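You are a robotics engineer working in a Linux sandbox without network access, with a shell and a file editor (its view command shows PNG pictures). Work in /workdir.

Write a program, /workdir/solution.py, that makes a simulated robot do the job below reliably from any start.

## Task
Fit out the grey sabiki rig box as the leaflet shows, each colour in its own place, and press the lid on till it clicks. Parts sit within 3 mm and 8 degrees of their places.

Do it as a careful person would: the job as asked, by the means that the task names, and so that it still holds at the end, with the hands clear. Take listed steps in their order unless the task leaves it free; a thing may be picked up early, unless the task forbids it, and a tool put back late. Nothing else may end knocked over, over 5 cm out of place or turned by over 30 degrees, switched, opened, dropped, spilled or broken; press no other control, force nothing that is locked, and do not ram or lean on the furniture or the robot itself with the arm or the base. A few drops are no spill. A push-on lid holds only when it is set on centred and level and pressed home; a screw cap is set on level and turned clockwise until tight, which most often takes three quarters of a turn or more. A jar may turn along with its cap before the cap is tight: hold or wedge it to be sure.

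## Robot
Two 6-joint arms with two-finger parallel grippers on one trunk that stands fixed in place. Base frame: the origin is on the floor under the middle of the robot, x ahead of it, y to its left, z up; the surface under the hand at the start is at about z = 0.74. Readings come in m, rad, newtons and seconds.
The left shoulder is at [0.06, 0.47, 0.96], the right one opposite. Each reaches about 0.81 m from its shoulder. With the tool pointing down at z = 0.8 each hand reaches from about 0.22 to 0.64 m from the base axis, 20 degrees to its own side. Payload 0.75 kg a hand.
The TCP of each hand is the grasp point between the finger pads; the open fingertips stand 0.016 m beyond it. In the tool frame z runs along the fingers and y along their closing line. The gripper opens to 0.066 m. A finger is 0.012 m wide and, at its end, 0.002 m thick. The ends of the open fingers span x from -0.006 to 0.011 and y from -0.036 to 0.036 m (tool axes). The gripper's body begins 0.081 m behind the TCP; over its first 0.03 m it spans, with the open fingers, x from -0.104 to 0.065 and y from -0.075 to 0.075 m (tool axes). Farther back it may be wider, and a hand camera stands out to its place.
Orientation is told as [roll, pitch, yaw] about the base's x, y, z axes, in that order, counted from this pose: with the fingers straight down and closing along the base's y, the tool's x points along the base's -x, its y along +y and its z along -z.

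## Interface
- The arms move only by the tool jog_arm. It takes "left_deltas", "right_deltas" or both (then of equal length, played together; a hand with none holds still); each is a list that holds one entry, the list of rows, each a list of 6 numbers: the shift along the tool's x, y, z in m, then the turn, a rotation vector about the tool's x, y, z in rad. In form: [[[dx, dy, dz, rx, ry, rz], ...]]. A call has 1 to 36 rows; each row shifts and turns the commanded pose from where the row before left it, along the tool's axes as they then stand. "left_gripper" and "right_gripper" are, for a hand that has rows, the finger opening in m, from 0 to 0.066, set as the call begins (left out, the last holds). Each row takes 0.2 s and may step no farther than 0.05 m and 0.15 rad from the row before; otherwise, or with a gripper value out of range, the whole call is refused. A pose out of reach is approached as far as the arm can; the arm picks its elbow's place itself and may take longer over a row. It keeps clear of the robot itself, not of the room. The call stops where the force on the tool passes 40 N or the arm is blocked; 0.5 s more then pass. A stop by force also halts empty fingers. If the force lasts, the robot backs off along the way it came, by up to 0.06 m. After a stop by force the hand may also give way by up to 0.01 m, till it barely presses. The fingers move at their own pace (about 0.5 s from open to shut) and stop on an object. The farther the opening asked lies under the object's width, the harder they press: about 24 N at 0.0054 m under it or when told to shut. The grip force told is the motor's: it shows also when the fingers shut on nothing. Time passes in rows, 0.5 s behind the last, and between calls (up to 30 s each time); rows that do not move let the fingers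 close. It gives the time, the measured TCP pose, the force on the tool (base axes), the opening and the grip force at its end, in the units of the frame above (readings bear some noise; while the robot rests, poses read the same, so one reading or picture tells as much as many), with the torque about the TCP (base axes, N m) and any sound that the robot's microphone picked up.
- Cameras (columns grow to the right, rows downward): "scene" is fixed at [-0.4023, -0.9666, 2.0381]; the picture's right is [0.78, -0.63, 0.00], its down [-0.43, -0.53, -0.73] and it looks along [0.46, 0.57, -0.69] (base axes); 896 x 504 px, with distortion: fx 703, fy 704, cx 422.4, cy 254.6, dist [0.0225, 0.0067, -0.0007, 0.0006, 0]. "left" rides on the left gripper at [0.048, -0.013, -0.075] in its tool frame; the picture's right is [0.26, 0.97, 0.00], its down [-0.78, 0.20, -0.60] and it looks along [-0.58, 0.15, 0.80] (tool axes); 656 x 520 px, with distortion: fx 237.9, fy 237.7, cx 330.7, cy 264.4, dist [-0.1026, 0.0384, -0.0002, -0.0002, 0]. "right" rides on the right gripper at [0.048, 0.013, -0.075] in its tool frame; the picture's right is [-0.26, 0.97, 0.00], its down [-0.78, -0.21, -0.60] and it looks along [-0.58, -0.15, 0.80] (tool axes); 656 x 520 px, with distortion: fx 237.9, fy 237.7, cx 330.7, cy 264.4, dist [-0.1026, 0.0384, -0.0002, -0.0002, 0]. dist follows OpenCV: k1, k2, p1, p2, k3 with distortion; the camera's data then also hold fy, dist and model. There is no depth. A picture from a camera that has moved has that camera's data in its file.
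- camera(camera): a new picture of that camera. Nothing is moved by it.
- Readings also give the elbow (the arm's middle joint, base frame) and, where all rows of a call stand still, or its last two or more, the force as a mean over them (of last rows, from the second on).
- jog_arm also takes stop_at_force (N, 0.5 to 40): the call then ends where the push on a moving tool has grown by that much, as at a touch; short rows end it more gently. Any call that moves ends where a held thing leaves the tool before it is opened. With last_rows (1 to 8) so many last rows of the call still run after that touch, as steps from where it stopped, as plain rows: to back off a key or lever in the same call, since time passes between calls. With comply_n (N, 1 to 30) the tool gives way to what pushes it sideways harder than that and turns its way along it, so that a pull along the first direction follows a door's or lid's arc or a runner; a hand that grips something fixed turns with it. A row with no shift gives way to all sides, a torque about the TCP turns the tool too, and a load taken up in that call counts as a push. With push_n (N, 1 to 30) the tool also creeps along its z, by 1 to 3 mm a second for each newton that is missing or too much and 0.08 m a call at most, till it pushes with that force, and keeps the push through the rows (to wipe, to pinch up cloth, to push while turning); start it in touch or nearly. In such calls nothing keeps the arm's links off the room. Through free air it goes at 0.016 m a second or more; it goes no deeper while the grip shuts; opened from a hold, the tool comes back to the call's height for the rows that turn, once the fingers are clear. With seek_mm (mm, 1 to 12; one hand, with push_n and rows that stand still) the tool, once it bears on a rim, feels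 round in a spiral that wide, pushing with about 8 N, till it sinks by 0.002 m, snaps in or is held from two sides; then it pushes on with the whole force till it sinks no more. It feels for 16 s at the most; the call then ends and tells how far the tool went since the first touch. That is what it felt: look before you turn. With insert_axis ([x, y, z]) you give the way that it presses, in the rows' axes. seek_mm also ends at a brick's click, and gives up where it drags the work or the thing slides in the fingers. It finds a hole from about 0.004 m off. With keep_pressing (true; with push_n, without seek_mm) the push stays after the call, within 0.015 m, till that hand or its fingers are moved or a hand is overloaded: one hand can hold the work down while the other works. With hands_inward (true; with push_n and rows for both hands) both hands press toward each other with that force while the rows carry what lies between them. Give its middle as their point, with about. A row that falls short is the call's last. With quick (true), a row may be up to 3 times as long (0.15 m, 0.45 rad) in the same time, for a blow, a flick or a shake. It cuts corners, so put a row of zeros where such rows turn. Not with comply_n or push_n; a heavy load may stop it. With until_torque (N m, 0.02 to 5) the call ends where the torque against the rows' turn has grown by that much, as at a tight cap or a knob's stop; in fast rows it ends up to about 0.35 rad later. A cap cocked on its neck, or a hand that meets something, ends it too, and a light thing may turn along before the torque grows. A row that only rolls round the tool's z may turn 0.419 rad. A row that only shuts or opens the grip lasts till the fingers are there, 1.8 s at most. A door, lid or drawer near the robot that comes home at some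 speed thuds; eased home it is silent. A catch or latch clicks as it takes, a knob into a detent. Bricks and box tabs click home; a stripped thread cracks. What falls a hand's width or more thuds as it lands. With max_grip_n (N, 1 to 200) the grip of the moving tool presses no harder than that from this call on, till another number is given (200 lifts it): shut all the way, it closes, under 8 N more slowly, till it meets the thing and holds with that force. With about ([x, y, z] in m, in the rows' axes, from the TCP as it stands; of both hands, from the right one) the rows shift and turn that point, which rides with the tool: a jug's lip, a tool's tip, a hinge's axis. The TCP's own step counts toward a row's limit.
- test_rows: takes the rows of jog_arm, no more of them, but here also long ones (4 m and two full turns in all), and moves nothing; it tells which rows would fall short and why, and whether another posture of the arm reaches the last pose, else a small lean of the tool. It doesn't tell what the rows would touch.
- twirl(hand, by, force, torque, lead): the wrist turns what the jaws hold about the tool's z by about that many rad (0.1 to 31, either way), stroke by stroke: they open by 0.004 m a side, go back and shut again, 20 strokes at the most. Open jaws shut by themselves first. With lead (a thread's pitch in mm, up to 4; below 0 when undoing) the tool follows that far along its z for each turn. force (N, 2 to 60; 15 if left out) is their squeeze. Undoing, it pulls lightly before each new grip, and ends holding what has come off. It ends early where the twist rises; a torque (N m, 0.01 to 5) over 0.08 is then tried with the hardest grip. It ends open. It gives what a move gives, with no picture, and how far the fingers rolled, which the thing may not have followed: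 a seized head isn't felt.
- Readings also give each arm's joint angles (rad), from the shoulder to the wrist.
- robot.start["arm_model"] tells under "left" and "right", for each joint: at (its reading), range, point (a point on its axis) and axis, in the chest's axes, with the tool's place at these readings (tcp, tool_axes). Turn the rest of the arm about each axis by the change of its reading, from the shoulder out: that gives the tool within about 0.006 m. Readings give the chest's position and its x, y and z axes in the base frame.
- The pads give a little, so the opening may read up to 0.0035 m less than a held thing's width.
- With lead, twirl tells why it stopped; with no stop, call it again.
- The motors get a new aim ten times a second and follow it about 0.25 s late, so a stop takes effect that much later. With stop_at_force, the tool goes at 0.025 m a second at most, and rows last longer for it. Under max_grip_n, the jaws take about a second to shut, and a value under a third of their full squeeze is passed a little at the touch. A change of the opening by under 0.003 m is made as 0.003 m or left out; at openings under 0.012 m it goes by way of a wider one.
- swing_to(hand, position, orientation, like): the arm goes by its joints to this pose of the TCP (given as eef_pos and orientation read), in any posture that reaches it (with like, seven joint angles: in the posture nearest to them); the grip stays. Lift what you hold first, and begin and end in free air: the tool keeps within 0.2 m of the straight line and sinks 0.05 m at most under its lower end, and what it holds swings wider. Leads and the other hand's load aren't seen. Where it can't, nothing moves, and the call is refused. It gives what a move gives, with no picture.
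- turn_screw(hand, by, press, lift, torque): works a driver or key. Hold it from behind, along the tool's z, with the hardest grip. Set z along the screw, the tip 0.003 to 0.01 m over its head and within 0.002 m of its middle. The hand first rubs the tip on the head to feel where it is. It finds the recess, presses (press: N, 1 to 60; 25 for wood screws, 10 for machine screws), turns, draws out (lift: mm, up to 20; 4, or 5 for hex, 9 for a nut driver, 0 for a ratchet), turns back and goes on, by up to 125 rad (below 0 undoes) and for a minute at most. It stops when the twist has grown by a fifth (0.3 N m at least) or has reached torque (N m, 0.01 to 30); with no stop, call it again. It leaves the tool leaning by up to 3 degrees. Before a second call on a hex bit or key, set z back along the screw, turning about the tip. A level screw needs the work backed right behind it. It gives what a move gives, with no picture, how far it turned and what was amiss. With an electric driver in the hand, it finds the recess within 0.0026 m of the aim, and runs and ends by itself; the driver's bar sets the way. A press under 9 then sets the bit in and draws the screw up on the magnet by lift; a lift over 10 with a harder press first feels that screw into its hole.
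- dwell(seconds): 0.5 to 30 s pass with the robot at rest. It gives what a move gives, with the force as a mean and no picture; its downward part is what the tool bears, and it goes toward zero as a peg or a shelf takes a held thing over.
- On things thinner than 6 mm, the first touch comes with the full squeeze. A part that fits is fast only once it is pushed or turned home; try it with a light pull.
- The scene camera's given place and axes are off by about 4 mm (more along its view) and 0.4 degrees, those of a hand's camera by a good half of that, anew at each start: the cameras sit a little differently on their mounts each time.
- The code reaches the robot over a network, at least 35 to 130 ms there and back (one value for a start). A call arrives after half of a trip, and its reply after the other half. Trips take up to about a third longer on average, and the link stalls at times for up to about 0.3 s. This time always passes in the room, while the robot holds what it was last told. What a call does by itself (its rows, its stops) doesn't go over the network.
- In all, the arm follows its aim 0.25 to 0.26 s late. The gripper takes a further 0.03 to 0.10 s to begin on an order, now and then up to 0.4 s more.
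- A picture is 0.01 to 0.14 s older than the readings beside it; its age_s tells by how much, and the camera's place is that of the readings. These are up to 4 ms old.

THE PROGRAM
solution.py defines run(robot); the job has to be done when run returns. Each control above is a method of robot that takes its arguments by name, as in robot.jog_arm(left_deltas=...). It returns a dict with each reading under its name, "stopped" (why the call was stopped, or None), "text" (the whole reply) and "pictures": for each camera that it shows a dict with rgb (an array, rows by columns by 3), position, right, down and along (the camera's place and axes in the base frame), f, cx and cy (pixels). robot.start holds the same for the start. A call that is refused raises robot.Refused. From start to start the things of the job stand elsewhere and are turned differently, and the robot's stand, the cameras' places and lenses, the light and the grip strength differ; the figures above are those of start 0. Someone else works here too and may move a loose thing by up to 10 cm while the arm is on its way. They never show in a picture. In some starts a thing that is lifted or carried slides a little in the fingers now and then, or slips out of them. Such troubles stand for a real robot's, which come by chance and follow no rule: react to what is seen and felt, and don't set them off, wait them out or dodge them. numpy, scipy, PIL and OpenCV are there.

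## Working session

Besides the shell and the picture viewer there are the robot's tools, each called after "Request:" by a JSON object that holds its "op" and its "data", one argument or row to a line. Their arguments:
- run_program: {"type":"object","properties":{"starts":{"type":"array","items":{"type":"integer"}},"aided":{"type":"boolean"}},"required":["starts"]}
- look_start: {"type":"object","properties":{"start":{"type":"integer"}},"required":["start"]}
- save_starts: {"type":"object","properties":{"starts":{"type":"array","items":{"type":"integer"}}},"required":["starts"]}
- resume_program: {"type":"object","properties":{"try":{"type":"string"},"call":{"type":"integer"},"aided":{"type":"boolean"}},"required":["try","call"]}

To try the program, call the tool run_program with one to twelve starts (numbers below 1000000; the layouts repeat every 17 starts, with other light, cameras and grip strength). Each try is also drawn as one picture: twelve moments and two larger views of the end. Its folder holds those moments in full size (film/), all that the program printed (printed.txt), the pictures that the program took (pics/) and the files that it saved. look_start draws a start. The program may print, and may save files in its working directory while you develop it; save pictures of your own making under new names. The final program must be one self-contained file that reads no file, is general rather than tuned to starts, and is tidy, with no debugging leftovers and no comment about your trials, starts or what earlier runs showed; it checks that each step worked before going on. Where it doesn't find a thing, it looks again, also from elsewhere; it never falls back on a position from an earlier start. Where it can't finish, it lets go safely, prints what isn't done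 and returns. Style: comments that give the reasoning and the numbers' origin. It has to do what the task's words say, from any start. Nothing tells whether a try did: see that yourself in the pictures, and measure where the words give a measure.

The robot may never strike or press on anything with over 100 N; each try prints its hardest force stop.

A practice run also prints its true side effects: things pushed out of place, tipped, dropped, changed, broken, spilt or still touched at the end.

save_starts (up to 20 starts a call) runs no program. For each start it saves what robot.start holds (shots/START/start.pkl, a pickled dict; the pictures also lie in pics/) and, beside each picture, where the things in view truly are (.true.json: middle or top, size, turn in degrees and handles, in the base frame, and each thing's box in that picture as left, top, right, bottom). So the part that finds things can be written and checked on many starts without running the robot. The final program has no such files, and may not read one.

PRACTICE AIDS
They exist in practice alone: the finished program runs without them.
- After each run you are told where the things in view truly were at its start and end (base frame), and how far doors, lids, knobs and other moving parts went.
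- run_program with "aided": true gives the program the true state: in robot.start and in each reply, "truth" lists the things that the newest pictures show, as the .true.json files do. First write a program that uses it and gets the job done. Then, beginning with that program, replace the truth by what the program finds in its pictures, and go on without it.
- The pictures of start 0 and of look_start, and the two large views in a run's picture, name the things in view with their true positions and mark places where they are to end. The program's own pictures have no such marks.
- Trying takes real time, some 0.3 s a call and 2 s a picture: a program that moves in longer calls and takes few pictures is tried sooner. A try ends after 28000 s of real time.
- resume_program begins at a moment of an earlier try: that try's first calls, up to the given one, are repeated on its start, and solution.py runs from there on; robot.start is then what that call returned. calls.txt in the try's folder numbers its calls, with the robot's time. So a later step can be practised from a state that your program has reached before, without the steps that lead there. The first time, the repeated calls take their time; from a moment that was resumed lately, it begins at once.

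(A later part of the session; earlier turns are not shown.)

```bash
cd /workdir && cat src/50_arm.py
```

```text
# ------------------------------------------------------------------ the arms

JOINTS = [0, 1, 3, 4, 5, 6]         # the third of the seven readings belongs to no joint


class Setback(Exception):
    """Something did not go as planned."""


def about(axis, angles):
    """Rotation matrices about a coordinate axis (0, 1, 2) for an array of angles."""
    i, j = (axis + 1) % 3, (axis + 2) % 3
    result = np.zeros(np.shape(angles) + (3, 3))
    result[..., axis, axis] = 1
    result[..., i, i] = result[..., j, j] = np.cos(angles)
    result[..., j, i], result[..., i, j] = np.sin(angles), -np.sin(angles)
    return result


class Linkage:
    """The arm as its readings take it to be: waist, shoulder, elbow and a three-axis wrist."""

    def __init__(self, start, side):
        model = start["arm_model"][side]
        shoulder, elbow, wrist, tcp = 1000 * np.array([model["point"][i] for i in (1, 3, 5)] + [model["tcp"]])
        self.shoulder = shoulder + 1000 * np.array(start["chest position"])
        self.upper, self.fore, self.hand = np.linalg.norm([elbow - shoulder, wrist - elbow, tcp - wrist], axis=1)
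        self.sense = np.sign(model["axis"][0][2])       # the left arm's rolling joints count the other way
        outward = about(2, self.sense * model["at"][0])[:, 0]
        self.crank = np.arctan2((elbow - shoulder) @ outward, (elbow - shoulder)[2]) - model["at"][1]
        self.limits = np.array(model["range"])[JOINTS].T

    def forward(self, q):
        q = np.moveaxis(q, -1, 0)
        waist = about(2, self.sense * q[0])
        forearm = waist @ about(1, q[1] + q[2])
        axes = forearm @ about(2, self.sense * q[3]) @ about(1, q[4]) @ about(2, self.sense * q[5])
        result = np.tile(np.eye(4), q.shape[1:] + (1, 1))
        result[..., :3, :3] = axes
        result[..., :3, 3] = (self.shoulder + self.upper * (waist @ about(1, q[1] + self.crank))[..., 2]
                              + self.fore * forearm[..., 2] + self.hand * axes[..., 2])
        return result

    def reach(self, q):
        """How far out from the shoulder the wrist is."""
        return self.upper * np.sin(q[1] + self.crank) + self.fore * np.sin(q[1] + q[2])

    def joints(self, tools):
        """Joint angles with the elbow up; for a pose out of reach, those with the elbow nearly straight."""
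        x, y, z = np.moveaxis(tools[..., :3, 3] - self.hand * tools[..., :3, 2] - self.shoulder, -1, 0)
        bend = np.arccos(((x * x + y * y + z * z - self.upper ** 2 - self.fore ** 2)
                          / (2 * self.upper * self.fore)).clip(-1, 0.985))
        waist = np.arctan2(y, x)
        lift = np.arctan2(np.hypot(x, y), z) - np.arctan2(self.fore * np.sin(bend), self.upper + self.fore * np.cos(bend))
        m = np.swapaxes(about(2, waist) @ about(1, lift + bend), -1, -2) @ tools[..., :3, :3]
        return np.stack([self.sense * waist, lift - self.crank, bend + self.crank,
                         self.sense * np.arctan2(m[..., 1, 2], m[..., 0, 2]), np.arccos(m[..., 2, 2].clip(-1, 1)),
                         self.sense * np.arctan2(m[..., 2, 1], -m[..., 2, 0])], -1)


class Calibration:
    """Where the hand truly is in kit axes for given joint readings, learnt from the pictures.

    A Kalman filter holds 18 errors: of the arm's footing, of each joint's zero and of the hand on the wrist.
    """

    ENCODER = 0.45e-3       # rad; the joints read in steps of 1.5 mrad
    DRIFT = 0.25e-3         # rad per picture, for what the 18 errors do not explain

    def __init__(self, links, kit_in_base, q):
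        self.links = links
        self.footing = inverse(kit_in_base) @ pose(links.shoulder)
        self.errors, self.cov = np.zeros(18), np.zeros((18, 18))
        # The hand is degrees off in its bearing but only millimetres in its place, so at a usual
        # posture the errors cancel, except for the 12 mm to which the scene camera finds the kit.
        cancel = np.eye(18)
        cancel[:3, 3:] = -self._linear(q)[0][:3, 3:]
        root = cancel * np.r_[[12.0] * 3, [0.015] * 3, [0.04] * 6, [3.0] * 3, [0.01] * 3]
        self.cov = self.doubt = root @ root.T
        self.learnt = False

    def _ends(self, errors):
        return nudged(self.footing, errors[:6]) @ pose(-self.links.shoulder), nudged(np.eye(4), errors[12:])

    def tool(self, q, errors=None):
        errors = self.errors if errors is None else errors
        foot, tip = self._ends(errors)
        return foot @ self.links.forward(q + errors[6:12]) @ tip

    def joints(self, tools):
        foot, tip = self._ends(self.errors)
        return self.links.joints(inverse(foot) @ tools @ inverse(tip)) - self.errors[6:12]

    def _linear(self, q):
        """The tool's derivatives by the errors, and the covariance of its pose."""
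        now = self.tool(q)
        slopes = np.array([difference(self.tool(q, self.errors + 1e-5 * e), now) for e in np.eye(18)]).T / 1e-5
        by_joints = slopes[:, 6:12]
        return slopes, slopes @ self.cov @ slopes.T + self.ENCODER ** 2 * by_joints @ by_joints.T + spread(0.15, 0.03)

    def spread(self, q):
        return self._linear(q)[1]

    def learn(self, q, match):
        """Take over a match that was made with spread(q) as its prior."""
        slopes, prior = self._linear(q)
        gain = self.cov @ slopes.T @ np.linalg.inv(prior)
        aim = nudged(self.tool(q), slopes @ gain @ difference(match.pose, self.tool(q)))
        self.errors = self.errors + gain @ difference(match.pose, self.tool(q))
        self.errors = self.errors + gain @ difference(aim, self.tool(q))        # what the linear step left over
        self.cov = self.cov - gain @ (prior - match.cov) @ gain.T
        self.cov[6:12, 6:12] += self.DRIFT ** 2 * np.eye(6)
        self.learnt = True

    def loosen(self, share):
        self.cov = self.cov + share ** 2 * self.doubt


def finger_shape(side):
    """A finger in tool axes with its tip on y = 0, from its outline in the hand's camera.

    Only its outer part is plain enough to be matched; the rest just hides what lies behind it.
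    """
    def ring(z, x0, x1, y0, y1):
        return [(x0, side * y0, z), (x1, side * y0, z), (x1, side * y1, z), (x0, side * y1, z)]

    waist = ring(-18, -13.3, 15.6, 3.2, 15.6)
    return Shape([Solid([ring(15.7, -1.2, 8.8, 0, 1.1), waist], (0, 0, 0)),
                  Solid([waist, ring(-52, -26, 23, 6.5, 31)], (0, 0, 0), drawn=False),
                  Solid([ring(-38, -20, 19, 5.5, 26), ring(-50, -26, 28, 6, 33), ring(-85, -26, 28, 6, 33)],
                        (0, 0, 0), drawn=False)])


FINGERS = {side: finger_shape(side) for side in (-1, 1)}
TIPS = np.array([(3.8, -8, 15.7), (3.8, 8, 15.7)])      # tool axes: two points between the fingertips
WIDE_OPEN = 66.0
TOOL_DOWN = np.diag([-1.0, 1.0, -1.0])


def eased(count):
    """Shares of a way that start and end gently."""
    share = np.arange(1, count + 1) / count
    return (share + share ** 2 * (3 - 2 * share)) / 2


def line(start, end, pace):
    """Poses on the straight way between two, about 'pace' mm apart."""
    way = difference(end, start)
    count = int(max(np.linalg.norm(way[:3]) / pace, np.linalg.norm(way[3:]) / 0.08)) + 1
    return [nudged(start, share * way) for share in np.arange(1, count + 1) / count]


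class Load:
    """A part in the fingers, with its width between the pads and what the opening reads on it."""

    def __init__(self, part, where, width, gap):
        self.part, self.width, self.gap = part, width, gap
        self.seat = where       # tool axes: where it was gripped, or last seen to slide to
        self.pose = where       # and where the newest picture shows it


class Arm:
    """One arm, moved in kit axes in spite of its soft, sticky joints.

    A joint rests anywhere within its play of its command plus a sag, and trails by that play when it moves.
    So commands lead by the play. The figures are from step tests; the sag is learnt further at each landing.
    """

    PLAY = 1e-3 * np.array([2.2, 0, 6.5, 3.5, 3.5, 3])
    SAG = 1e-3 * np.array([0, 4.5, 10, 0, -1.5, -1.5])
    BY_REACH = 1e-3 * np.array([0, 0.035, 0, 0, 0, 0])      # per mm: the shoulder bears more, the farther out
    STIFFNESS = np.array([400, 400, 300, 70, 70, 70])       # N m per rad
    ROLLING = np.array([True, False, False, True, False, True])
    DROP = 10           # mm of descent, after which every joint that takes part has used up its play

    def __init__(self, robot, side):
        self.robot, self.side = robot, side
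        self.links, self.calibration = Linkage(robot.start, side), None
        # Parked, the hand hangs over its own end of the board, out of the other's way.
        self.parked = self.links.joints(pose((300, 330 if side == "left" else -330, 1000), TOOL_DOWN))
        self.sag, self.lesson = self.SAG.copy(), None
        self.way = np.zeros(6)      # which way each joint was last driven
        self.read(robot.start)
        self.aim, self.aim_known = self.links.forward(self.q), False        # the commanded pose, in the base frame
        told = pose(1000 * np.array(robot.start[side + "_eef_pos"]),
                    Rotation.from_euler("xyz", robot.start[side + "_orientation"]).as_matrix() @ TOOL_DOWN)
        self.mount = inverse(told) @ View(robot.start["pictures"][side]).told
        self.load = None

    def read(self, reply):
        self.reply = reply
        self.q = np.array(reply[self.side + "_joint angles"])[JOINTS]
        self.gap = 1000 * reply[self.side + "_finger_gap"]
        self.force = np.array(reply.get(self.side + "_mean force", reply[self.side + "_force"]))

    @property
    def tool(self):
        return self.calibration.tool(self.q)

    def fingers(self, tool):
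        return [Body(shape, tool @ pose(side * self.gap / 2 * Y)) for side, shape in FINGERS.items()]

    def carried(self, tool):
        """The fingers and what they hold."""
        return self.fingers(tool) + ([Body(self.load.part.shape, tool @ self.load.pose)] if self.load else [])

    def load_points(self):
        return carry(self.load.pose, self.load.part.shape.points[::4]) if self.load else np.zeros((0, 3))

    def swing(self, q):
        """Go to a posture by an absolute command, after which the commanded pose is known for sure."""
        aim = self.links.forward(q)
        angles = Rotation.from_matrix(aim[:3, :3] @ TOOL_DOWN).as_euler("xyz")
        self.read(self.robot.swing_to(hand=self.side, position=(aim[:3, 3] / 1000).tolist(),
                                      orientation=angles.tolist(), like=np.insert(q, 2, 0).tolist()))
        self.aim, self.aim_known, self.lesson, self.way = aim, True, None, np.zeros(6)

    def lose_aim(self):
        """After a stop or a push the robot goes on from about where the tool is."""
        self.aim, self.aim_known, self.way = self.links.forward(self.q), False, np.zeros(6)

    def send(self, aims, opening=None, **options):
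        """Command these poses one after the other. Returns why the arm stopped short, or None."""
        rows = []
        for aim in aims:
            way = difference(aim, self.aim)
            for left in range(int(max(np.linalg.norm(way[:3]) / 49, np.linalg.norm(way[3:]) / 0.147)) + 1, 0, -1):
                shift, twist = difference(aim, self.aim).reshape(2, 3) @ self.aim[:3, :3] / left
                rows.append(np.r_[shift / 1000, twist].round(4))        # the robot takes four decimals
                self.aim = self.aim @ pose(1000 * rows[-1][:3], rotation(rows[-1][3:]))
        if opening is not None:
            options[self.side + "_gripper"] = float(np.clip(opening, 0, WIDE_OPEN)) / 1000
        for first in range(0, len(rows), 36):
            self.read(self.robot.jog_arm(**{self.side + "_deltas": [np.array(rows[first:first + 36]).tolist()]}, **options))
            if self.reply["stopped"]:
                self.lose_aim()
                return self.reply["stopped"]
        return None

    def _band(self, q):
        """The joints' sag and play in a posture."""
        more = self.BY_REACH * self.links.reach(q)
        return self.sag + more, self.PLAY + more

    def _learn_sag(self):
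        """Learn from the last landing. This waits till the next move, as a picture may tell the joints more finely."""
        if self.lesson is not None:
            sag, play = self._band(self.q)
            lag = self.q - self.links.joints(self.aim) - sag
            self.sag += 0.4 * np.where(self.lesson != 0, lag + self.lesson * play, lag - lag.clip(-play, play))
            self.lesson = None

    def follow(self, tools, learn=False, **options):
        """Go through these tool poses, one a row."""
        self._learn_sag()
        now = turned_at = self.q
        # A rolling joint is best commanded to the middle of its play, where the scatter does not move it.
        command = np.where(self.ROLLING, now - self.sag, self.links.joints(self.aim))
        aims, way = [], np.where(self.ROLLING, 0, self.way)
        for goal in self.calibration.joints(np.array(tools)):
            sag, play = self._band(goal)
            onward = (goal - now) * way > 0
            moving = onward | (np.abs(goal - now) > 0.3 * play)     # turning round for less would only add error
            turned_at = np.where(moving & ~onward, now, turned_at)
            way, now = np.where(moving, np.sign(goal - now), way), np.where(moving, goal, now)
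            command = np.where(moving, goal - sag + play * way, command)
            aims.append(self.links.forward(command))
        self.way = way
        stopped = self.send(aims + aims[-1:], **options)
        if learn and not stopped:
            self.lesson = way * (np.abs(now - turned_at) > 2e-3)
        return stopped

    def shift(self, goal, pace=6.0, **options):
        return self.follow(line(self.tool, goal, pace), **options)

    def land(self, goal, via=(), then=(), **options):
        """Come straight down on a pose, which is the one way to reach it within about half a millimetre."""
        above = raised(goal, self.DROP)
        path = list(via) + line(via[-1] if len(via) else self.tool, above, 12) + [above] + line(above, goal, 4)
        return self.follow(path + ([goal] + list(then) if len(then) else []), learn=not len(then), **options)

    def miss(self, goal, points):
        """How far the points (tool axes) lie from where the goal has them: sideways at most, and their mean height."""
        off = carry(self.tool, points) - carry(goal, points)
        return np.linalg.norm(off[:, :2], axis=1).max(), off[:, 2].mean()

    def set_fingers(self, opening, **options):
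        self._learn_sag()
        self.send([self.aim] * 2, opening, **options)

    def bear_down(self, force):
        """Bring the force on the tool toward this many N, straight up.

        A command that just lies deeper would also push sideways, since the arm is stiffest along its length.
        So each joint is led by the torque that is still missing there.
        """
        tip = self.links.forward(self.q) @ pose(TIPS.mean(0))
        levers = [(self.links.forward(self.q + 1e-4 * e) @ pose(TIPS.mean(0)) - tip)[:3, 3] / 0.1 for e in np.eye(6)]
        lead = np.array(levers) @ (self.force - force * Z) / self.STIFFNESS
        command = self.links.joints(self.aim)
        return self.send([self.links.forward(command + share * lead) for share in (0.5, 1, 1, 1)])

    def heard(self, *sounds):
        return any(sound in line for sound in sounds for line in self.reply["text"].splitlines() if line.startswith("heard"))
```

```bash
cd /workdir && cat src/60_plan.py src/70_find.py
```

```text
# ------------------------------------------------------------------ room for the hand

class Terrain:
    """The height of whatever stands on the table, on a grid of 1 mm in kit axes."""

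    CORNER, SIZE = np.array([-320, -600]), (720, 1200)

    def __init__(self, bodies, base=None):
        self.heights = np.full(self.SIZE, TABLE_Z, np.float32) if base is None else base.heights.copy()
        self._grown = {}
        for body in bodies:
            for solid in body.shape.solids:
                self._add(solid, body.pose)

    def _add(self, solid, where):
        corners = carry(where, solid.corners)[:, :2] - self.CORNER
        low, high = np.floor(corners.min(0)).clip(0, self.SIZE).astype(int), np.ceil(corners.max(0) + 1).clip(0, self.SIZE).astype(int)
        x, y = np.ogrid[low[0]:high[0], low[1]:high[1]]
        normals = solid.normals @ where[:3, :3].T
        offsets = solid.offsets + normals @ where[:3, 3] - normals[:, :2] @ self.CORNER
        top, bottom = np.full((x.size, y.size), np.inf), np.full((x.size, y.size), -np.inf)
        for (a, b, c), offset in zip(normals, offsets):
            # Steep faces are pushed out by a third of a cell, so that thin plates leave no gaps.
            limit = (offset + 0.3 * np.hypot(a, b) - a * x - b * y) / (c if abs(c) > 1e-6 else 1e-6)
            top, bottom = (top, np.maximum(bottom, limit)) if c < -1e-6 else (np.minimum(top, limit), bottom)
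        patch = self.heights[low[0]:high[0], low[1]:high[1]]
        patch[:] = np.where(top > bottom, np.maximum(patch, top), patch)

    def grown(self, margin):
        if margin not in self._grown:
            offsets = np.arange(-int(margin), int(margin) + 1)
            disc = (np.hypot(*np.meshgrid(offsets, offsets)) <= margin).astype(np.uint8)
            self._grown[margin] = cv2.dilate(self.heights, disc)
        return self._grown[margin]

    def under(self, points, margin):
        """The greatest height within the margin of each point."""
        cells = np.rint(points[..., :2] - self.CORNER).astype(np.int32)
        return self.grown(margin)[cells[..., 0].clip(0, self.SIZE[0] - 1), cells[..., 1].clip(0, self.SIZE[1] - 1)]

    def room(self, poses, points, margin):
        """For each pose, how far the points that it carries stay above the terrain."""
        placed = points.astype(np.float32) @ np.swapaxes(poses[:, :3, :3], 1, 2).astype(np.float32) + poses[:, None, :3, 3].astype(np.float32)
        return (placed[..., 2] - self.under(placed, margin)).min(1)

    def free_spots(self):
        """The four roomiest spots on the bare board, each with its distance from anything else."""
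        bare = cv2.distanceTransform((np.abs(self.heights) < 0.5).astype(np.uint8), cv2.DIST_L2, 5)
        for _ in range(4):
            cell = np.unravel_index(bare.argmax(), bare.shape)
            yield np.r_[cell + self.CORNER, 0], bare[cell]
            cv2.circle(bare, (int(cell[1]), int(cell[0])), 80, 0, -1)


def finger_points(opening, width):
    """Points on both fingers when open, and on their tips when shut on this width."""
    points = []
    for back in (0, 2.5, 5, 8, 12, 17, 23, 30, 38, 47, 57, 68):
        xs = np.linspace(-1.2 - 0.36 * back, 8.8 + 0.2 * back + 6 * (back > 55), 4 + int(back > 10) + int(back > 25))
        points += [(x, opening / 2 + 1.1 + 0.43 * back, 15.7 - back) for x in xs]
        points += [(x, width / 2 + 0.1 * back + 0.5, 15.7 - back) for x in xs[[0, -1]]]
    return np.vstack([points, np.multiply(points, [1, -1, 1])])


def body_points():
    """Points on the gripper's body, within the robot's data and as the scene camera shows it.

    The fingers' rail is wide but shallow; the camera stands out in front and a narrow housing behind.
    """
    points = [(x, y, z) for x, z in ((-32, -111), (-32, -81), (-16, -81), (0, -81), (16, -81), (32, -81), (32, -111))
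              for y in np.linspace(-75, 75, 11)]
    points += [(x, y, z) for x, z in ((42, -74), (58, -66), (68, -76), (68, -95)) for y in np.linspace(-28, 28, 5)]
    points += [(x, y, z) for x, z in ((-62, -110), (-76, -104), (-90, -98), (-104, -92), (-110, -104), (-116, -118))
               for y in np.linspace(-24, 24, 4)]
    points += [(60 * np.cos(a), 60 * np.sin(a), z) for a in np.arange(12) * np.pi / 6 for z in (-150, -200, -240)]
    return np.array(points)


BODY_POINTS = body_points()

# From roomy to tight: the gap at each side of the part, the gap around the fingers, and a cost.
FITS = ((7, 5, 0), (5, 3.5, 0.1), (3.5, 2.5, 0.3), (2.5, 1.5, 0.7), (2, 0.9, 1.5))
TRAVEL_Z = 72       # above all that stands on the board; the lid's handle is the highest at 62


def opening_for(width, gap):
    return min(width + 2 * gap, WIDE_OPEN)


def posture_cost(arm, tools):
    q = arm.calibration.joints(tools)
    low, high = arm.links.limits
    spare = np.minimum(q - low, high - q).min(1)
    # Near a straight elbow or wrist, small moves of the hand need large ones of the joints.
    cost = 4 * (0.9 - q[:, 2]).clip(0) ** 2 + 4 * (0.6 - q[:, 4]).clip(0) ** 2 + 0.02 * np.abs(q[:, 5])
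    cost += 100 * (0.15 - spare).clip(0) ** 2
    return np.where((spare > 0.035) & (q[:, 2] > 0.55) & (q[:, 4] > 0.3), cost, np.inf)


def rate(arm, terrain, tools, width, spare=0):
    """The cost of having the hand at each of these poses around a part, and the opening to use there."""
    cost = posture_cost(arm, tools) + 0.5 * (np.arccos(-tools[:, 2, 2].clip(-1, 1)) / (45 * DEG)) ** 2
    cost += 1.5 * (tools[:, 2, :3] @ arm.mount[:3, 2] + 0.75).clip(0) ** 2      # a camera that looks down sees best
    opening = np.zeros(len(tools))
    rows = np.flatnonzero(np.isfinite(cost))
    # The body should keep 9 mm off everything; it may come nearer only where nothing else will do.
    wide, narrow = (terrain.room(tools[rows], BODY_POINTS, margin) for margin in (9, 4))
    cost[rows] += np.where(wide > 3, (1 - wide / 20).clip(0) ** 2, np.where(narrow > 0, 6, np.inf))
    cost[rows[np.isinf(posture_cost(arm, pose(40 * Z) @ tools[rows]))]] = np.inf        # the way down from above
    rows = np.flatnonzero(np.isfinite(cost))
    for gap, margin, price in FITS:
        lifted = raised(np.eye(4), spare) @ tools[rows]
        fits = terrain.room(lifted, finger_points(opening_for(width, gap), width), margin) > 0.8
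        cost[rows[fits]] += price
        opening[rows[fits]] = opening_for(width, gap)
        rows = rows[~fits]
    cost[rows] = np.inf
    return cost, opening


def rate_grips(arm, terrain, part, poses, spare=0):
    """The cost of each of the part's grips (columns) at each of its poses (rows)."""
    cost = np.full((len(poses), len(part.grips)), np.inf)
    ups = poses[:, 2, :3]
    # The hand comes straight down, so the fingers have to close about level, and it leans 60 degrees at most.
    fair = (ups @ part.grips[:, :3, 2].T < -0.49) & (np.abs(ups @ part.grips[:, :3, 1].T) < 0.3) & clear_grips(part)
    for width in np.unique(part.widths):
        rows, columns = np.nonzero(fair & (part.widths == width))
        if len(rows):
            tools = poses[rows] @ part.grips[columns]
            keys = np.rint(tools[:, :3].reshape(-1, 12) * np.tile([200, 200, 200, 5], 3) + 0.123) @ np.sqrt(np.arange(2, 14) + 0.37)
            _, firsts, copies = np.unique(keys, return_index=True, return_inverse=True)
            cost[rows, columns] = rate(arm, terrain, tools[firsts], width, spare)[0][copies] + part.grip_costs[columns] / 2
    return cost


@functools.cache
def clear_grips(part):
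    """Which grips keep the gripper's body 4 mm off the part itself."""
    points = BODY_POINTS @ np.swapaxes(part.grips[:, :3, :3], 1, 2) + part.grips[:, None, :3, 3]
    low, high = part.shape.corners.min(0) - 4, part.shape.corners.max(0) + 4
    near = ((points > low) & (points < high)).all(-1)
    inside = np.zeros_like(near)
    for solid in part.shape.solids:
        inside[near] |= (points[near] @ solid.normals.T - solid.offsets < 4).all(-1)
    return ~inside.any(1)


class Route:
    """The cheapest way of a part to its place: with one grip, or set down and taken anew up to twice."""

    REGRIP = 2.0

    def __init__(self, part, arms, terrain):
        self.part, self.arms, self.terrain = part, arms, terrain
        self.berths = [part.berth.at(where) for where in part.place @ part.twins]
        # A part from a holder keeps the bearing that it has there, which is the leaflet's.
        self.to_go = np.where(np.arange(len(self.berths)) > 0, 0.4 * bool(part.homes), 0.0)
        self.finals = len(self.berths)
        self.placing = self._rate(self.berths, part.spare)
        self.widened = False

    def _rate(self, berths, spare):
        poses = np.array([berth.pose for berth in berths])
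        return np.array([rate_grips(arm, self.terrain, self.part, poses, spare) for arm in self.arms])

    def _add_stops(self):
        part, stops = self.part, []
        for berth in part.relays:
            if self.terrain.under(berth.pose[:3, 3], 0) < berth.pose[2, 3] - 8:     # no other part sits there
                stops += [berth.at(where) for where in berth.pose @ part.twins]
        if not part.relays or part.host is not None:
            for spot_at, room in self.terrain.free_spots():
                stops += [Berth(pose(spot_at) @ spin @ rest, 0) for rest in part.rests for spin in spins(Z, 24)
                          if np.linalg.norm((rest[:3, :3] @ part.half)[:2]) + 5 < room]
        self.widened = True
        if not stops:
            return
        costs = self._rate(stops, 0)
        self.berths += stops
        self.placing = np.concatenate([self.placing, costs], 1)
        self.to_go = np.r_[self.to_go, np.full(len(stops), np.inf)]
        for _ in range(2):
            self.to_go[self.finals:] = self.REGRIP + (costs + self._onward()[:, None]).min((0, 2))

    def _onward(self):
        """For each arm and grip, the cost of all that follows the pick."""
        return (self.placing + self.to_go[:, None]).min(1)

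    def pick(self, working, favoured=None):
        """The arm and the number of the grip to take the part with from where it is now, or None."""
        cost = self._rate([Berth(self.part.pose, 0)], 0)[:, 0]
        cost += np.array([[0.15 * (arm is not working)] for arm in self.arms])
        if favoured is not None:
            cost[self.arms.index(favoured[0]), favoured[1]] -= 0.5
        if (cost + self._onward()).min() > self.REGRIP + 0.5 and not self.widened:
            self._add_stops()
        total = cost + self._onward()
        arm, grip = np.unravel_index(total.argmin(), total.shape)
        return (self.arms[arm], grip) if np.isfinite(total.min()) else None

    def rule_out(self, berth):
        """Give up a berth, with its twins, for the present grip."""
        if not self.widened:
            self._add_stops()
        self.to_go[[np.allclose(other.pose[:3, 3], berth.pose[:3, 3]) for other in self.berths]] = np.inf

    def berth_for(self, arm):
        """The berth to bring the part to as it sits in the hand, and whether that is its place; or None."""
        tools = np.array([berth.pose for berth in self.berths]) @ inverse(arm.load.pose)
        total = self.to_go.copy()
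        for rows, spare in ((slice(self.finals), self.part.spare), (slice(self.finals, None), 0)):
            total[rows] += rate(arm, self.terrain, tools[rows], arm.load.width, spare)[0]
        total[(tools[:, 2, 2] > -0.45) | (np.abs(tools[:, 2, 1]) > 0.3)] = np.inf
        if np.isfinite(total.min()):
            return self.berths[total.argmin()], total.argmin() < self.finals
        if not self.widened:
            self._add_stops()
            return self.berth_for(arm)
        return None


# ------------------------------------------------------------------ finding things

def locate_kit(view, kit):
    """The kit's pose in the base frame from the scene camera, or None. The view is left in kit axes."""
    # It lies within the arms' reach on the table, whose top is at 740 mm, and faces the robot.
    seeds = [pose((450, y, 740 - TABLE_Z), rotation(Z * yaw * DEG)) for y in (0, -90, 90) for yaw in range(-30, 31, 10)]
    view.pose = view.told
    best = max((align(view, [Body(kit.shape, seed)], [], seed, spread((60, 60, 5), (0.3, 0.3, 4))) for seed in seeds),
               key=lambda match: match.score)
    view.pose = inverse(best.pose) @ view.told
    if fit_camera(view, [kit], [], np.eye(4), spread(6, 0.5)).score < 0.25:
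        return None
    return view.told @ inverse(view.pose)


def locate_easel(view, kit):
    """The leaflet's easel, which stands somewhere behind the board, or None."""
    best = max((fit_body(view, Body(EASEL, pose((165, y, TABLE_Z + 1))), [kit], spread((25, 40, 0.5), (0.1, 0.3, 6)))
                for y in (-120, -40, 40, 120)), key=lambda match: match.score)
    return Body(EASEL, best.pose) if best.score > 0.35 else None


class Tints:
    """Tells how much the pixels of a view look like a colour, in the light that the kit is seen in."""

    PITCH = 4       # px between the rays that sample the known bodies

    def __init__(self, view, bodies):
        columns, rows = (np.arange((self.PITCH - 1) / 2, size, self.PITCH) for size in view.size)
        pixels = np.stack(np.meshgrid(columns, rows), -1).reshape(-1, 2)
        _, colour, owner = cast(bodies + view.hand, view.eye, view.rays(pixels))
        board = (colour == BOARD).all(1)
        self.gain = np.median(view.colours(pixels[board]) / BOARD, 0) if board.sum() > 30 else np.ones(3)
        self.logs = np.log(cv2.GaussianBlur(view.rgb, (0, 0), 0.7) + DARK)

        def as_picture(values):
            return cv2.resize(values.reshape(len(rows), len(columns), -1).astype(np.float32), tuple(view.size))

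        # Nothing is to be looked for on the fingers, or on the leaflet with its pictures of the parts.
        hidden = np.array([body.shape is EASEL for body in bodies] + [True] * len(view.hand) + [False])[owner]
        self.free = 1 - cv2.dilate(as_picture(hidden), np.ones((7, 7)))
        self.explained = cv2.dilate(self.like(as_picture(colour)), np.ones((5, 5)))

    def like(self, colour):
        wanted = np.log(np.minimum(self.gain * colour, 255) + DARK).astype(np.float32)
        ratio = self.logs - wanted
        shade = ratio.mean(-1)
        tint = ((ratio - shade[..., None]) ** 2).sum(-1)
        # Shadows and side faces are darker by up to half; strong colours vary the most in their tint.
        width = 0.04 + 0.25 * wanted.std(-1)
        return (1 + tint / width ** 2 + ((shade + 0.25) / 0.5) ** 2) ** -3 * self.free

    def odds(self, colour):
        """From 0 to 1, how much better the colour accounts for each pixel than the known bodies do."""
        like = self.like(colour)
        return (like / (like + self.explained + 0.01)).astype(np.float32)


def resting(shift, yaw, footing=LEVEL):
    """The covariance of a part at rest. One camera hardly tells how far a part is; the height of its footing does."""
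    lean, height = footing
    return spread((shift, shift, height), (lean, lean, yaw))


def outline_scores(view, odds, corners):
    """How well outlines, each given by a set of corners, enclose a patch of high odds."""
    pixels = view.pixels(corners)
    ways = np.array([level(angle)[:2] for angle in range(0, 360, 30)])
    rim = np.take_along_axis(pixels, (pixels @ ways.T).argmax(1)[..., None], 1)
    rim = np.concatenate([rim, (rim + np.roll(rim, 1, 1)) / 2], 1)
    middle = rim.mean(1, keepdims=True)
    inside = np.mean([lookup(odds, middle + share * (rim - middle)).mean(1) for share in (0.85, 0.7, 0.4)], 0)
    outside = lookup(odds, middle + 1.15 * (rim - middle) + 2 * unit(rim - middle)).mean(1)
    return (inside - 0.5 * outside) * (view.shows(rim).mean(1) > 0.7)


def patch_scores(view, odds, patches, poses):
    return np.mean([outline_scores(view, odds, patch @ np.swapaxes(poses[:, :3, :3], 1, 2) + poses[:, None, :3, 3])
                    for patch in patches], 0)


def guesses(view, part, rest, odds, patches, terrain):
    """Scores and poses of the part at rest, anywhere on the table, whose patches best match the odds."""
    middle = carry(rest, patches[len(patches) // 2].mean(0))
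    rest = pose(-middle * [1, 1, 0]) @ rest         # so that it spins about that patch
    grid = np.mgrid[-260:260:3, -480:480:3].reshape(2, -1).T
    spots = np.c_[grid, terrain.under(grid, 5)]
    pixels = view.pixels(spots + middle * Z)
    in_view = view.shows(pixels) & (unit(spots - view.eye) @ view.pose[:3, 2] > 0.4) & (spots[:, 2] < 60)
    blobs = cv2.GaussianBlur(odds, (0, 0), 4) - 0.7 * cv2.blur(odds, (45, 45))
    spots = spots[np.argsort(-lookup(blobs, pixels) * in_view)[:200]]
    turns = np.array(part.distinct(spins(Z, 48 if part.shape.radius > 40 else 24) @ rest))
    poses = products(np.array([pose(spot) for spot in spots]), turns)
    poses = poses[terrain.room(poses, part.shape.points[::len(part.shape.points) // 40], 0) > -5]
    if not len(poses):
        return
    scores = patch_scores(view, odds, patches, poses)
    scores -= 0.2 * (poses[:, 2, 3] - rest[2, 3] > FLOOR_Z + 1)         # few things come to rest on top of others
    least = max(0.15, 0.6 * scores.max())
    for _ in range(3):
        if scores.max() > least:
            best = poses[scores.argmax()]
            yield scores.max(), best
            scores[np.linalg.norm(poses[:, :3, 3] - best[:3, 3], axis=1) < 10] = 0


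def label_vote(view, part, where):
    """From -1 to 1, how well the side that faces the camera shows the part's label the right way round."""
    eye = carry(inverse(where), view.eye)
    if part.label is None or abs(eye[0]) < part.half[0] + 0.2 * np.linalg.norm(eye):
        return 0.0
    up, across = np.meshgrid(np.arange(-22, 22, 0.5), np.arange(-10, 10, 0.5))
    face = np.stack([np.full_like(up, part.half[0]), across, up], -1) * [np.sign(eye[0]), np.sign(eye[0]), 1]
    patch = view.colours(view.pixels(carry(where, face))).mean(-1)
    return float(cv2.matchTemplate(patch, part.label, cv2.TM_CCOEFF_NORMED).max())


def tell_apart(view, part, others, where, footing):
    """The best match among the poses in which the part would fill about the same space."""
    matches = [fit_body(view, Body(part.shape, alike), others, resting(1.5, 2, footing), view.hand)
               for alike in part.look_alikes(where)]
    return max(matches, key=lambda m: m.count * (m.score - 0.3 + 0.5 * label_vote(view, part, m.pose)))


def all_guesses(view, part, terrain, tints):
    """Scores, poses and footings: in the part's berths, and at rest anywhere else."""
    rests = []
    for rest in part.rests:
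        if not any(np.abs((np.abs(rest[2, :3]) - np.abs(other[2, :3])) @ part.half) < 2 for other in rests):
            rests.append(rest)
    berths = [berth.pose for berth in part.relays] + [part.place] * (part.host is None or part.host.pose is not None)
    for colour, patches in part.keys:
        odds = tints.odds(colour)
        for where, score in zip(berths, patch_scores(view, odds, patches, np.array(berths))):
            if score > 0.1 and terrain.under(where[:3, 3], 0) < where[2, 3] + 12 * (part.host is not None):
                yield score, where, SLOTTED
        for rest in rests:
            for score, where in guesses(view, part, rest, odds, patches, terrain):
                yield score, where, LEVEL if where[2, 3] - rest[2, 3] < 1 else PERCHED


class Sighting:
    """A part that was searched for, scored by the sum of the shares of its edges and its colour that show."""

    SURE, LIKELY = 1.1, 0.7

    def __init__(self, where=None, footing=None, score=LIKELY):
        self.pose, self.footing, self.score = where, footing, score


def search(view, part, others, terrain, tints, best):
    """The better of the given sighting and the part's best match anywhere in the view."""
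    for outline, where, footing in all_guesses(view, part, terrain, tints):
        match = fit_body(view, Body(part.shape, where), others, resting(3, 8, footing), view.hand)
        if match.score > part.least_score - 0.15 and match.score + outline > best.score - 0.3:
            match = tell_apart(view, part, others, match.pose, footing)
            # The few edges of a part that would be mostly hidden are easily matched by chance.
            bare = len(Edges(view, [Body(part.shape, match.pose)], [])) + 1
            score = match.score + outline - max(0.6 - match.count / bare, 0)
            if match.score > part.least_score and match.count >= 20 and score > best.score:
                best = Sighting(match.pose, footing, score)
        if best.score > Sighting.SURE + 0.2:
            break
    return best
```

```bash
cd /workdir && cat src/80_bench.py
```

```text
# ------------------------------------------------------------------ the bench

class Bench:
    """What is known of the table and the arms, and the looks and trips that it takes to keep that up."""

    # Spots whose views from 220 mm overlap and together cover the board and the table around it.
    LOOKOUTS = ((-100, 200), (-140, 10), (-130, -230), (100, -170), (100, 40), (110, 250), (0, -380), (-60, 380))

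    def __init__(self, robot):
        self.robot, self.kit = robot, Body(kit_shape())
        self.parts = [part for group in leaflet_steps() for part in group]
        self.arms = [Arm(robot, side) for side in ("right", "left")]
        self.fixtures, self.ground = [self.kit], None
        self.working = None     # the arm that is out over the board

    def standing(self, *but):
        but += tuple(arm.load.part for arm in self.arms if arm.load)
        return [part for part in self.parts if part.pose is not None and part not in but]

    def around(self, *but):
        return self.fixtures + self.standing(*but)

    def terrain(self, *but):
        return Terrain(self.standing(*but), self.ground)

    # -- getting ready

    def picture(self, camera):
        return View(self.robot.camera(camera=camera)["pictures"][camera])

    def fit_mount(self, arm):
        """Find where the camera sits on the hand from the outline of the fingers, wide open and nearly shut."""
        cov = spread(2.2, 0.2)      # the makers' figures
        for opening in (20, WIDE_OPEN):
            arm.set_fingers(opening)
            view = self.picture(arm.side)
            view.pose = arm.mount
            match = fit_camera(view, arm.fingers(np.eye(4)), [], arm.mount, cov)
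            if match.score > 0.4:
                arm.mount, cov = match.pose, match.cov

    def get_ready(self):
        view = View(self.robot.start["pictures"]["scene"])
        for arm in self.arms:
            arm.swing(arm.parked)
        kit_in_base = locate_kit(view, self.kit)
        if kit_in_base is None:
            view = self.picture("scene")
            kit_in_base = locate_kit(view, self.kit)
        if kit_in_base is None:
            raise Setback("the box is not to be seen")
        easel = locate_easel(view, self.kit)
        self.fixtures += [easel] if easel else []
        self.ground = Terrain(self.fixtures)
        for arm in self.arms:
            self.fit_mount(arm)
            arm.calibration = Calibration(arm.links, kit_in_base, arm.q)

    # -- looking

    def look(self, arm):
        """A picture of the hand's camera, placed by the kit in it. The arm's calibration learns from it."""
        view = self.picture(arm.side)
        # The first match is searched for widely, and all later ones build on it. So it has to be a good one.
        doubts, toll, least = ((0, 0.1, 0.4), 0.08, 0.3) if arm.calibration.learnt else ((0.5, 1, 1, 1.5, 1.5), 0, 0.42)
        trials = []
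        for doubt in doubts:
            calibration = copy.copy(arm.calibration)
            calibration.loosen(doubt)
            tool = calibration.tool(arm.q)
            view.pose = tool @ arm.mount
            match = fit_camera(view, [self.kit], self.around()[1:], tool, calibration.spread(arm.q), arm.carried(tool))
            trials.append((match.score - toll * len(trials), match, calibration))
            if match.score > 0.5:
                break
        _, match, calibration = max(trials, key=lambda trial: trial[0])
        if match.score > least:
            calibration.learn(arm.q, match)
            arm.calibration = calibration
            arm.q = calibration.joints(match.pose)      # finer than the joints read
        view.pose, view.hand = arm.tool @ arm.mount, arm.carried(arm.tool)
        return view

    def see(self, view, part, *guesses):
        """Bring a part's pose up to date. Returns whether it shows.

        A guess is a height over the last pose, a spread in place and in bearing, and a footing.
        A later guess has to earn its place by a clearly better match.
        """
        best, bar, others, last = None, part.least_score, self.around(part), part.pose
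        for height, shift, yaw, footing in guesses:
            match = fit_body(view, Body(part.shape, raised(last, height)), others, resting(shift, yaw, footing), view.hand)
            if match.score > bar and match.count >= 12:
                best, bar = match, match.score + 0.08
                part.pose, part.footing = match.pose, footing
            bar = max(bar, part.least_score + 0.1)
            if bar > 0.8:
                break
        return best is not None

    def see_load(self, arm, view):
        """Bring the pose of the part in the fingers up to date.

        One camera can hardly tell how far a small part is. But the pads leave it free only in their own plane,
        so the likely slips are tried one by one: along the fingers, downward, round the pads, and any of these.
        """
        tool, load = arm.tool, arm.load
        down = unit(-tool[2, :3] * [1, 0, 1])
        trials = [(0 * Z, (0.5, 0.3, 0.6), 1.2)]
        trials += [(far * way, (0.5, 0.3, 2.5), 2) for way in [Z] + [down] * bool(down[2] < 0.97) for far in (-4, 4, 10)]
        trials += [(0 * Z, (0.8, 0.3, 1.5), 12), (6 * down, (0.8, 0.3, 3), 12), (4 * down, (4, 0.4, 5), 10)]
        best, bar = None, load.part.least_score
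        for slip, shift, angle in trials:
            body = Body(load.part.shape, tool @ pose(slip) @ load.seat)
            cov = spread(shift, (0.7, angle, 0.7), tool, body.pose[:3, 3] - carry(tool, PAD))
            match = fit_body(view, body, self.around(), cov, arm.fingers(tool))
            if match.score > bar and match.count >= 15:
                best, slipped = match, angle > 1.5
                bar = match.score + (0.04 if slipped else 0.08)
            if bar > 0.78:
                break
        if best:
            load.pose = inverse(tool) @ best.pose
            load.seat = load.pose if slipped else load.seat
            view.hand = arm.carried(tool)
        return best is not None

    # -- trips

    def travel(self, arm, goal, opening=None):
        """Go up, across above everything, and down to a pose of the tool."""
        if self.working not in (None, arm):
            self.park()
        self.working = arm
        if not arm.aim_known:
            self.check(arm, arm.shift(raised(arm.tool, max(150 - arm.tool[2, 3], 0))))
            arm.swing(arm.q)
        points = np.vstack([BODY_POINTS, finger_points(max(arm.gap, opening or 0), 0), arm.load_points()])
        start, end, terrain = arm.tool, raised(goal, arm.DROP), self.terrain()
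        q_from, q_to = arm.calibration.joints(np.array([start, end]))
        distance = np.linalg.norm((end - start)[:2, 3])
        # The bearing goes the way of the joints, so that the wrist never meets its stops.
        shares = np.r_[0, eased(int(max(distance / 32, np.abs(q_to - q_from).max() / 0.11)) + 2)]
        path = np.array([pose(start[:3, 3] + share * (end - start)[:3, 3],
                              arm.calibration.tool(q_from + share * (q_to - q_from))[:3, :3]) for share in shares])
        path[0], path[-1] = start, end
        lifts = (8 - terrain.room(path, points, 9)).clip(0)
        if distance > 25:
            lifts = np.maximum(lifts, [TRAVEL_Z - carry(tool, points)[:, 2].min() for tool in path])
        heights = path[:, 2, 3] + lifts
        # One crest and no dips, since the arm cuts corners.
        heights = np.minimum(np.maximum.accumulate(heights), np.maximum.accumulate(heights[::-1])[::-1])
        path[:, 2, 3] = np.maximum(heights, np.maximum(np.r_[heights[1:], 0], np.r_[0, heights[:-1]]))
        # A part is drawn out of its holder slowly.
        drawn = raised(start, min(path[0, 2, 3] - start[2, 3], 18))
        rise = line(start, drawn, 4) + line(drawn, path[0], 12) if arm.load else line(start, path[0], 12)
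        self.check(arm, arm.land(goal, rise + list(path), opening=opening))

    def check(self, arm, stopped):
        """Raise a setback if a move did not run to its end or the load has gone."""
        if arm.load and (arm.gap < 0.4 * arm.load.gap or "left the tool" in (stopped or "")):
            part, part.pose, arm.load = arm.load.part, arm.tool @ arm.load.pose, None
            part.lose()
            raise Setback("it slipped out of the fingers")
        if stopped:
            raise Setback(stopped)

    def park(self):
        arm = self.working
        if arm is not None:
            self.travel(arm, arm.calibration.tool(arm.parked))
            self.working = None

    def look_at(self, spot, distance, arm=None):
        """A view with the spot in the upper part of the picture, which the fingers leave free; None if out of reach."""
        own_side = self.arms[int(spot[1] > 20)]
        for arm in [arm] if arm else [self.working or own_side, own_side] if abs(spot[1]) < 100 else [own_side]:
            for lean in range(0, 50, 5):
                tool = pose((*spot[:2], 0), rotation(-lean * DEG * Y) @ TOOL_DOWN)
                tool = tool @ pose(-arm.mount[:3, 3] * [1, 1, 0] - distance * Z)
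                if posture_cost(arm, tool[None])[0] < 0.15 and tool[0, 3] < 20:     # no farther out, for the easel's sake
                    self.travel(arm, tool, WIDE_OPEN)
                    return self.look(arm)
        return None

    def first_look(self, arm, spots):
        """Look from high up till the arm knows where it is."""
        for spot in spots:
            view = self.look_at(spot, 220, arm)
            if arm.calibration.learnt:
                return view
        raise Setback(f"the {arm.side} hand's camera does not make out the kit")

    # -- finding

    def sort_winders(self, view, winders):
        """Tell which winder stands where in their stand, by the colours of their flanges."""
        tints = Tints(view, self.around())
        pixels = np.stack(np.meshgrid(*(np.arange(0, size, 2) for size in view.size)), -1).reshape(-1, 2)
        _, colour, owner = cast(winders + self.fixtures + view.hand, view.eye, view.rays(pixels))
        flanges = [pixels[(owner == i) & (unit(colour) @ unit(winder.colour) > 0.999)] for i, winder in enumerate(winders)]
        if min(map(len, flanges)) < 10:
            raise Setback("the winders' stand is not to be seen")
        votes = np.array([[lookup(like, flange).mean() for flange in flanges]
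                          for like in (tints.like(winder.colour) for winder in winders)])
        for winder, slot in zip(winders, linear_sum_assignment(-np.log(votes + 1e-9))[1]):
            winder.pose = winder.homes[slot].pose

    def sight(self, parts, views):
        """Search the views for these parts, till all are found for sure; else the best sighting counts."""
        sightings = {part: Sighting() for part in parts}
        for view in filter(None, views):
            for part in parts:
                if sightings[part].score < Sighting.SURE:
                    others = self.around(part, *(other for other in parts if sightings[other].score < Sighting.SURE))
                    best = search(view, part, others, Terrain(others[len(self.fixtures):], self.ground),
                                  Tints(view, others), sightings[part])
                    sightings[part], part.pose, part.footing, part.ambiguous = best, best.pose, best.footing, True
            if all(sighting.score >= Sighting.SURE for sighting in sightings.values()):
                break

    def find(self, part, view=None):
        """Look for a part in the view at hand, around where it last was, and all over the table. Returns whether it shows."""
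        part.lose()
        spots = sorted(self.LOOKOUTS, key=lambda spot: np.linalg.norm(spot - part.last[:2]))
        trips = [(part.last - 25 * X, 150)] + [(spot, 220) for spot in spots]
        self.sight([part], itertools.chain([view], itertools.starmap(self.look_at, trips)))
        return part.pose is not None

    def survey(self):
        """Get a first idea of where everything is. Each part is looked at again before it is taken."""
        right, left = self.arms
        winders = [part for part in self.parts if len(part.homes) > 1]
        for part in self.parts:
            if part.homes:
                part.pose = part.homes[winders.index(part) if part in winders else 0].pose
        views = [self.first_look(left, ((-100, 200), (-80, 60), (-130, 130)))]
        self.sort_winders(self.look_at((STAND_X, 250), 130) or views[0], winders)
        views.insert(0, self.first_look(right, ((-140, 10), (-60, -60), (-130, -130))))
        # The lid comes first, as it hides the most.
        loose = sorted((part for part in self.parts if not part.homes), key=lambda part: -part.shape.radius)
        self.sight(loose, itertools.chain(views, (self.look_at(spot, 220) for spot in self.LOOKOUTS[2:])))
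```

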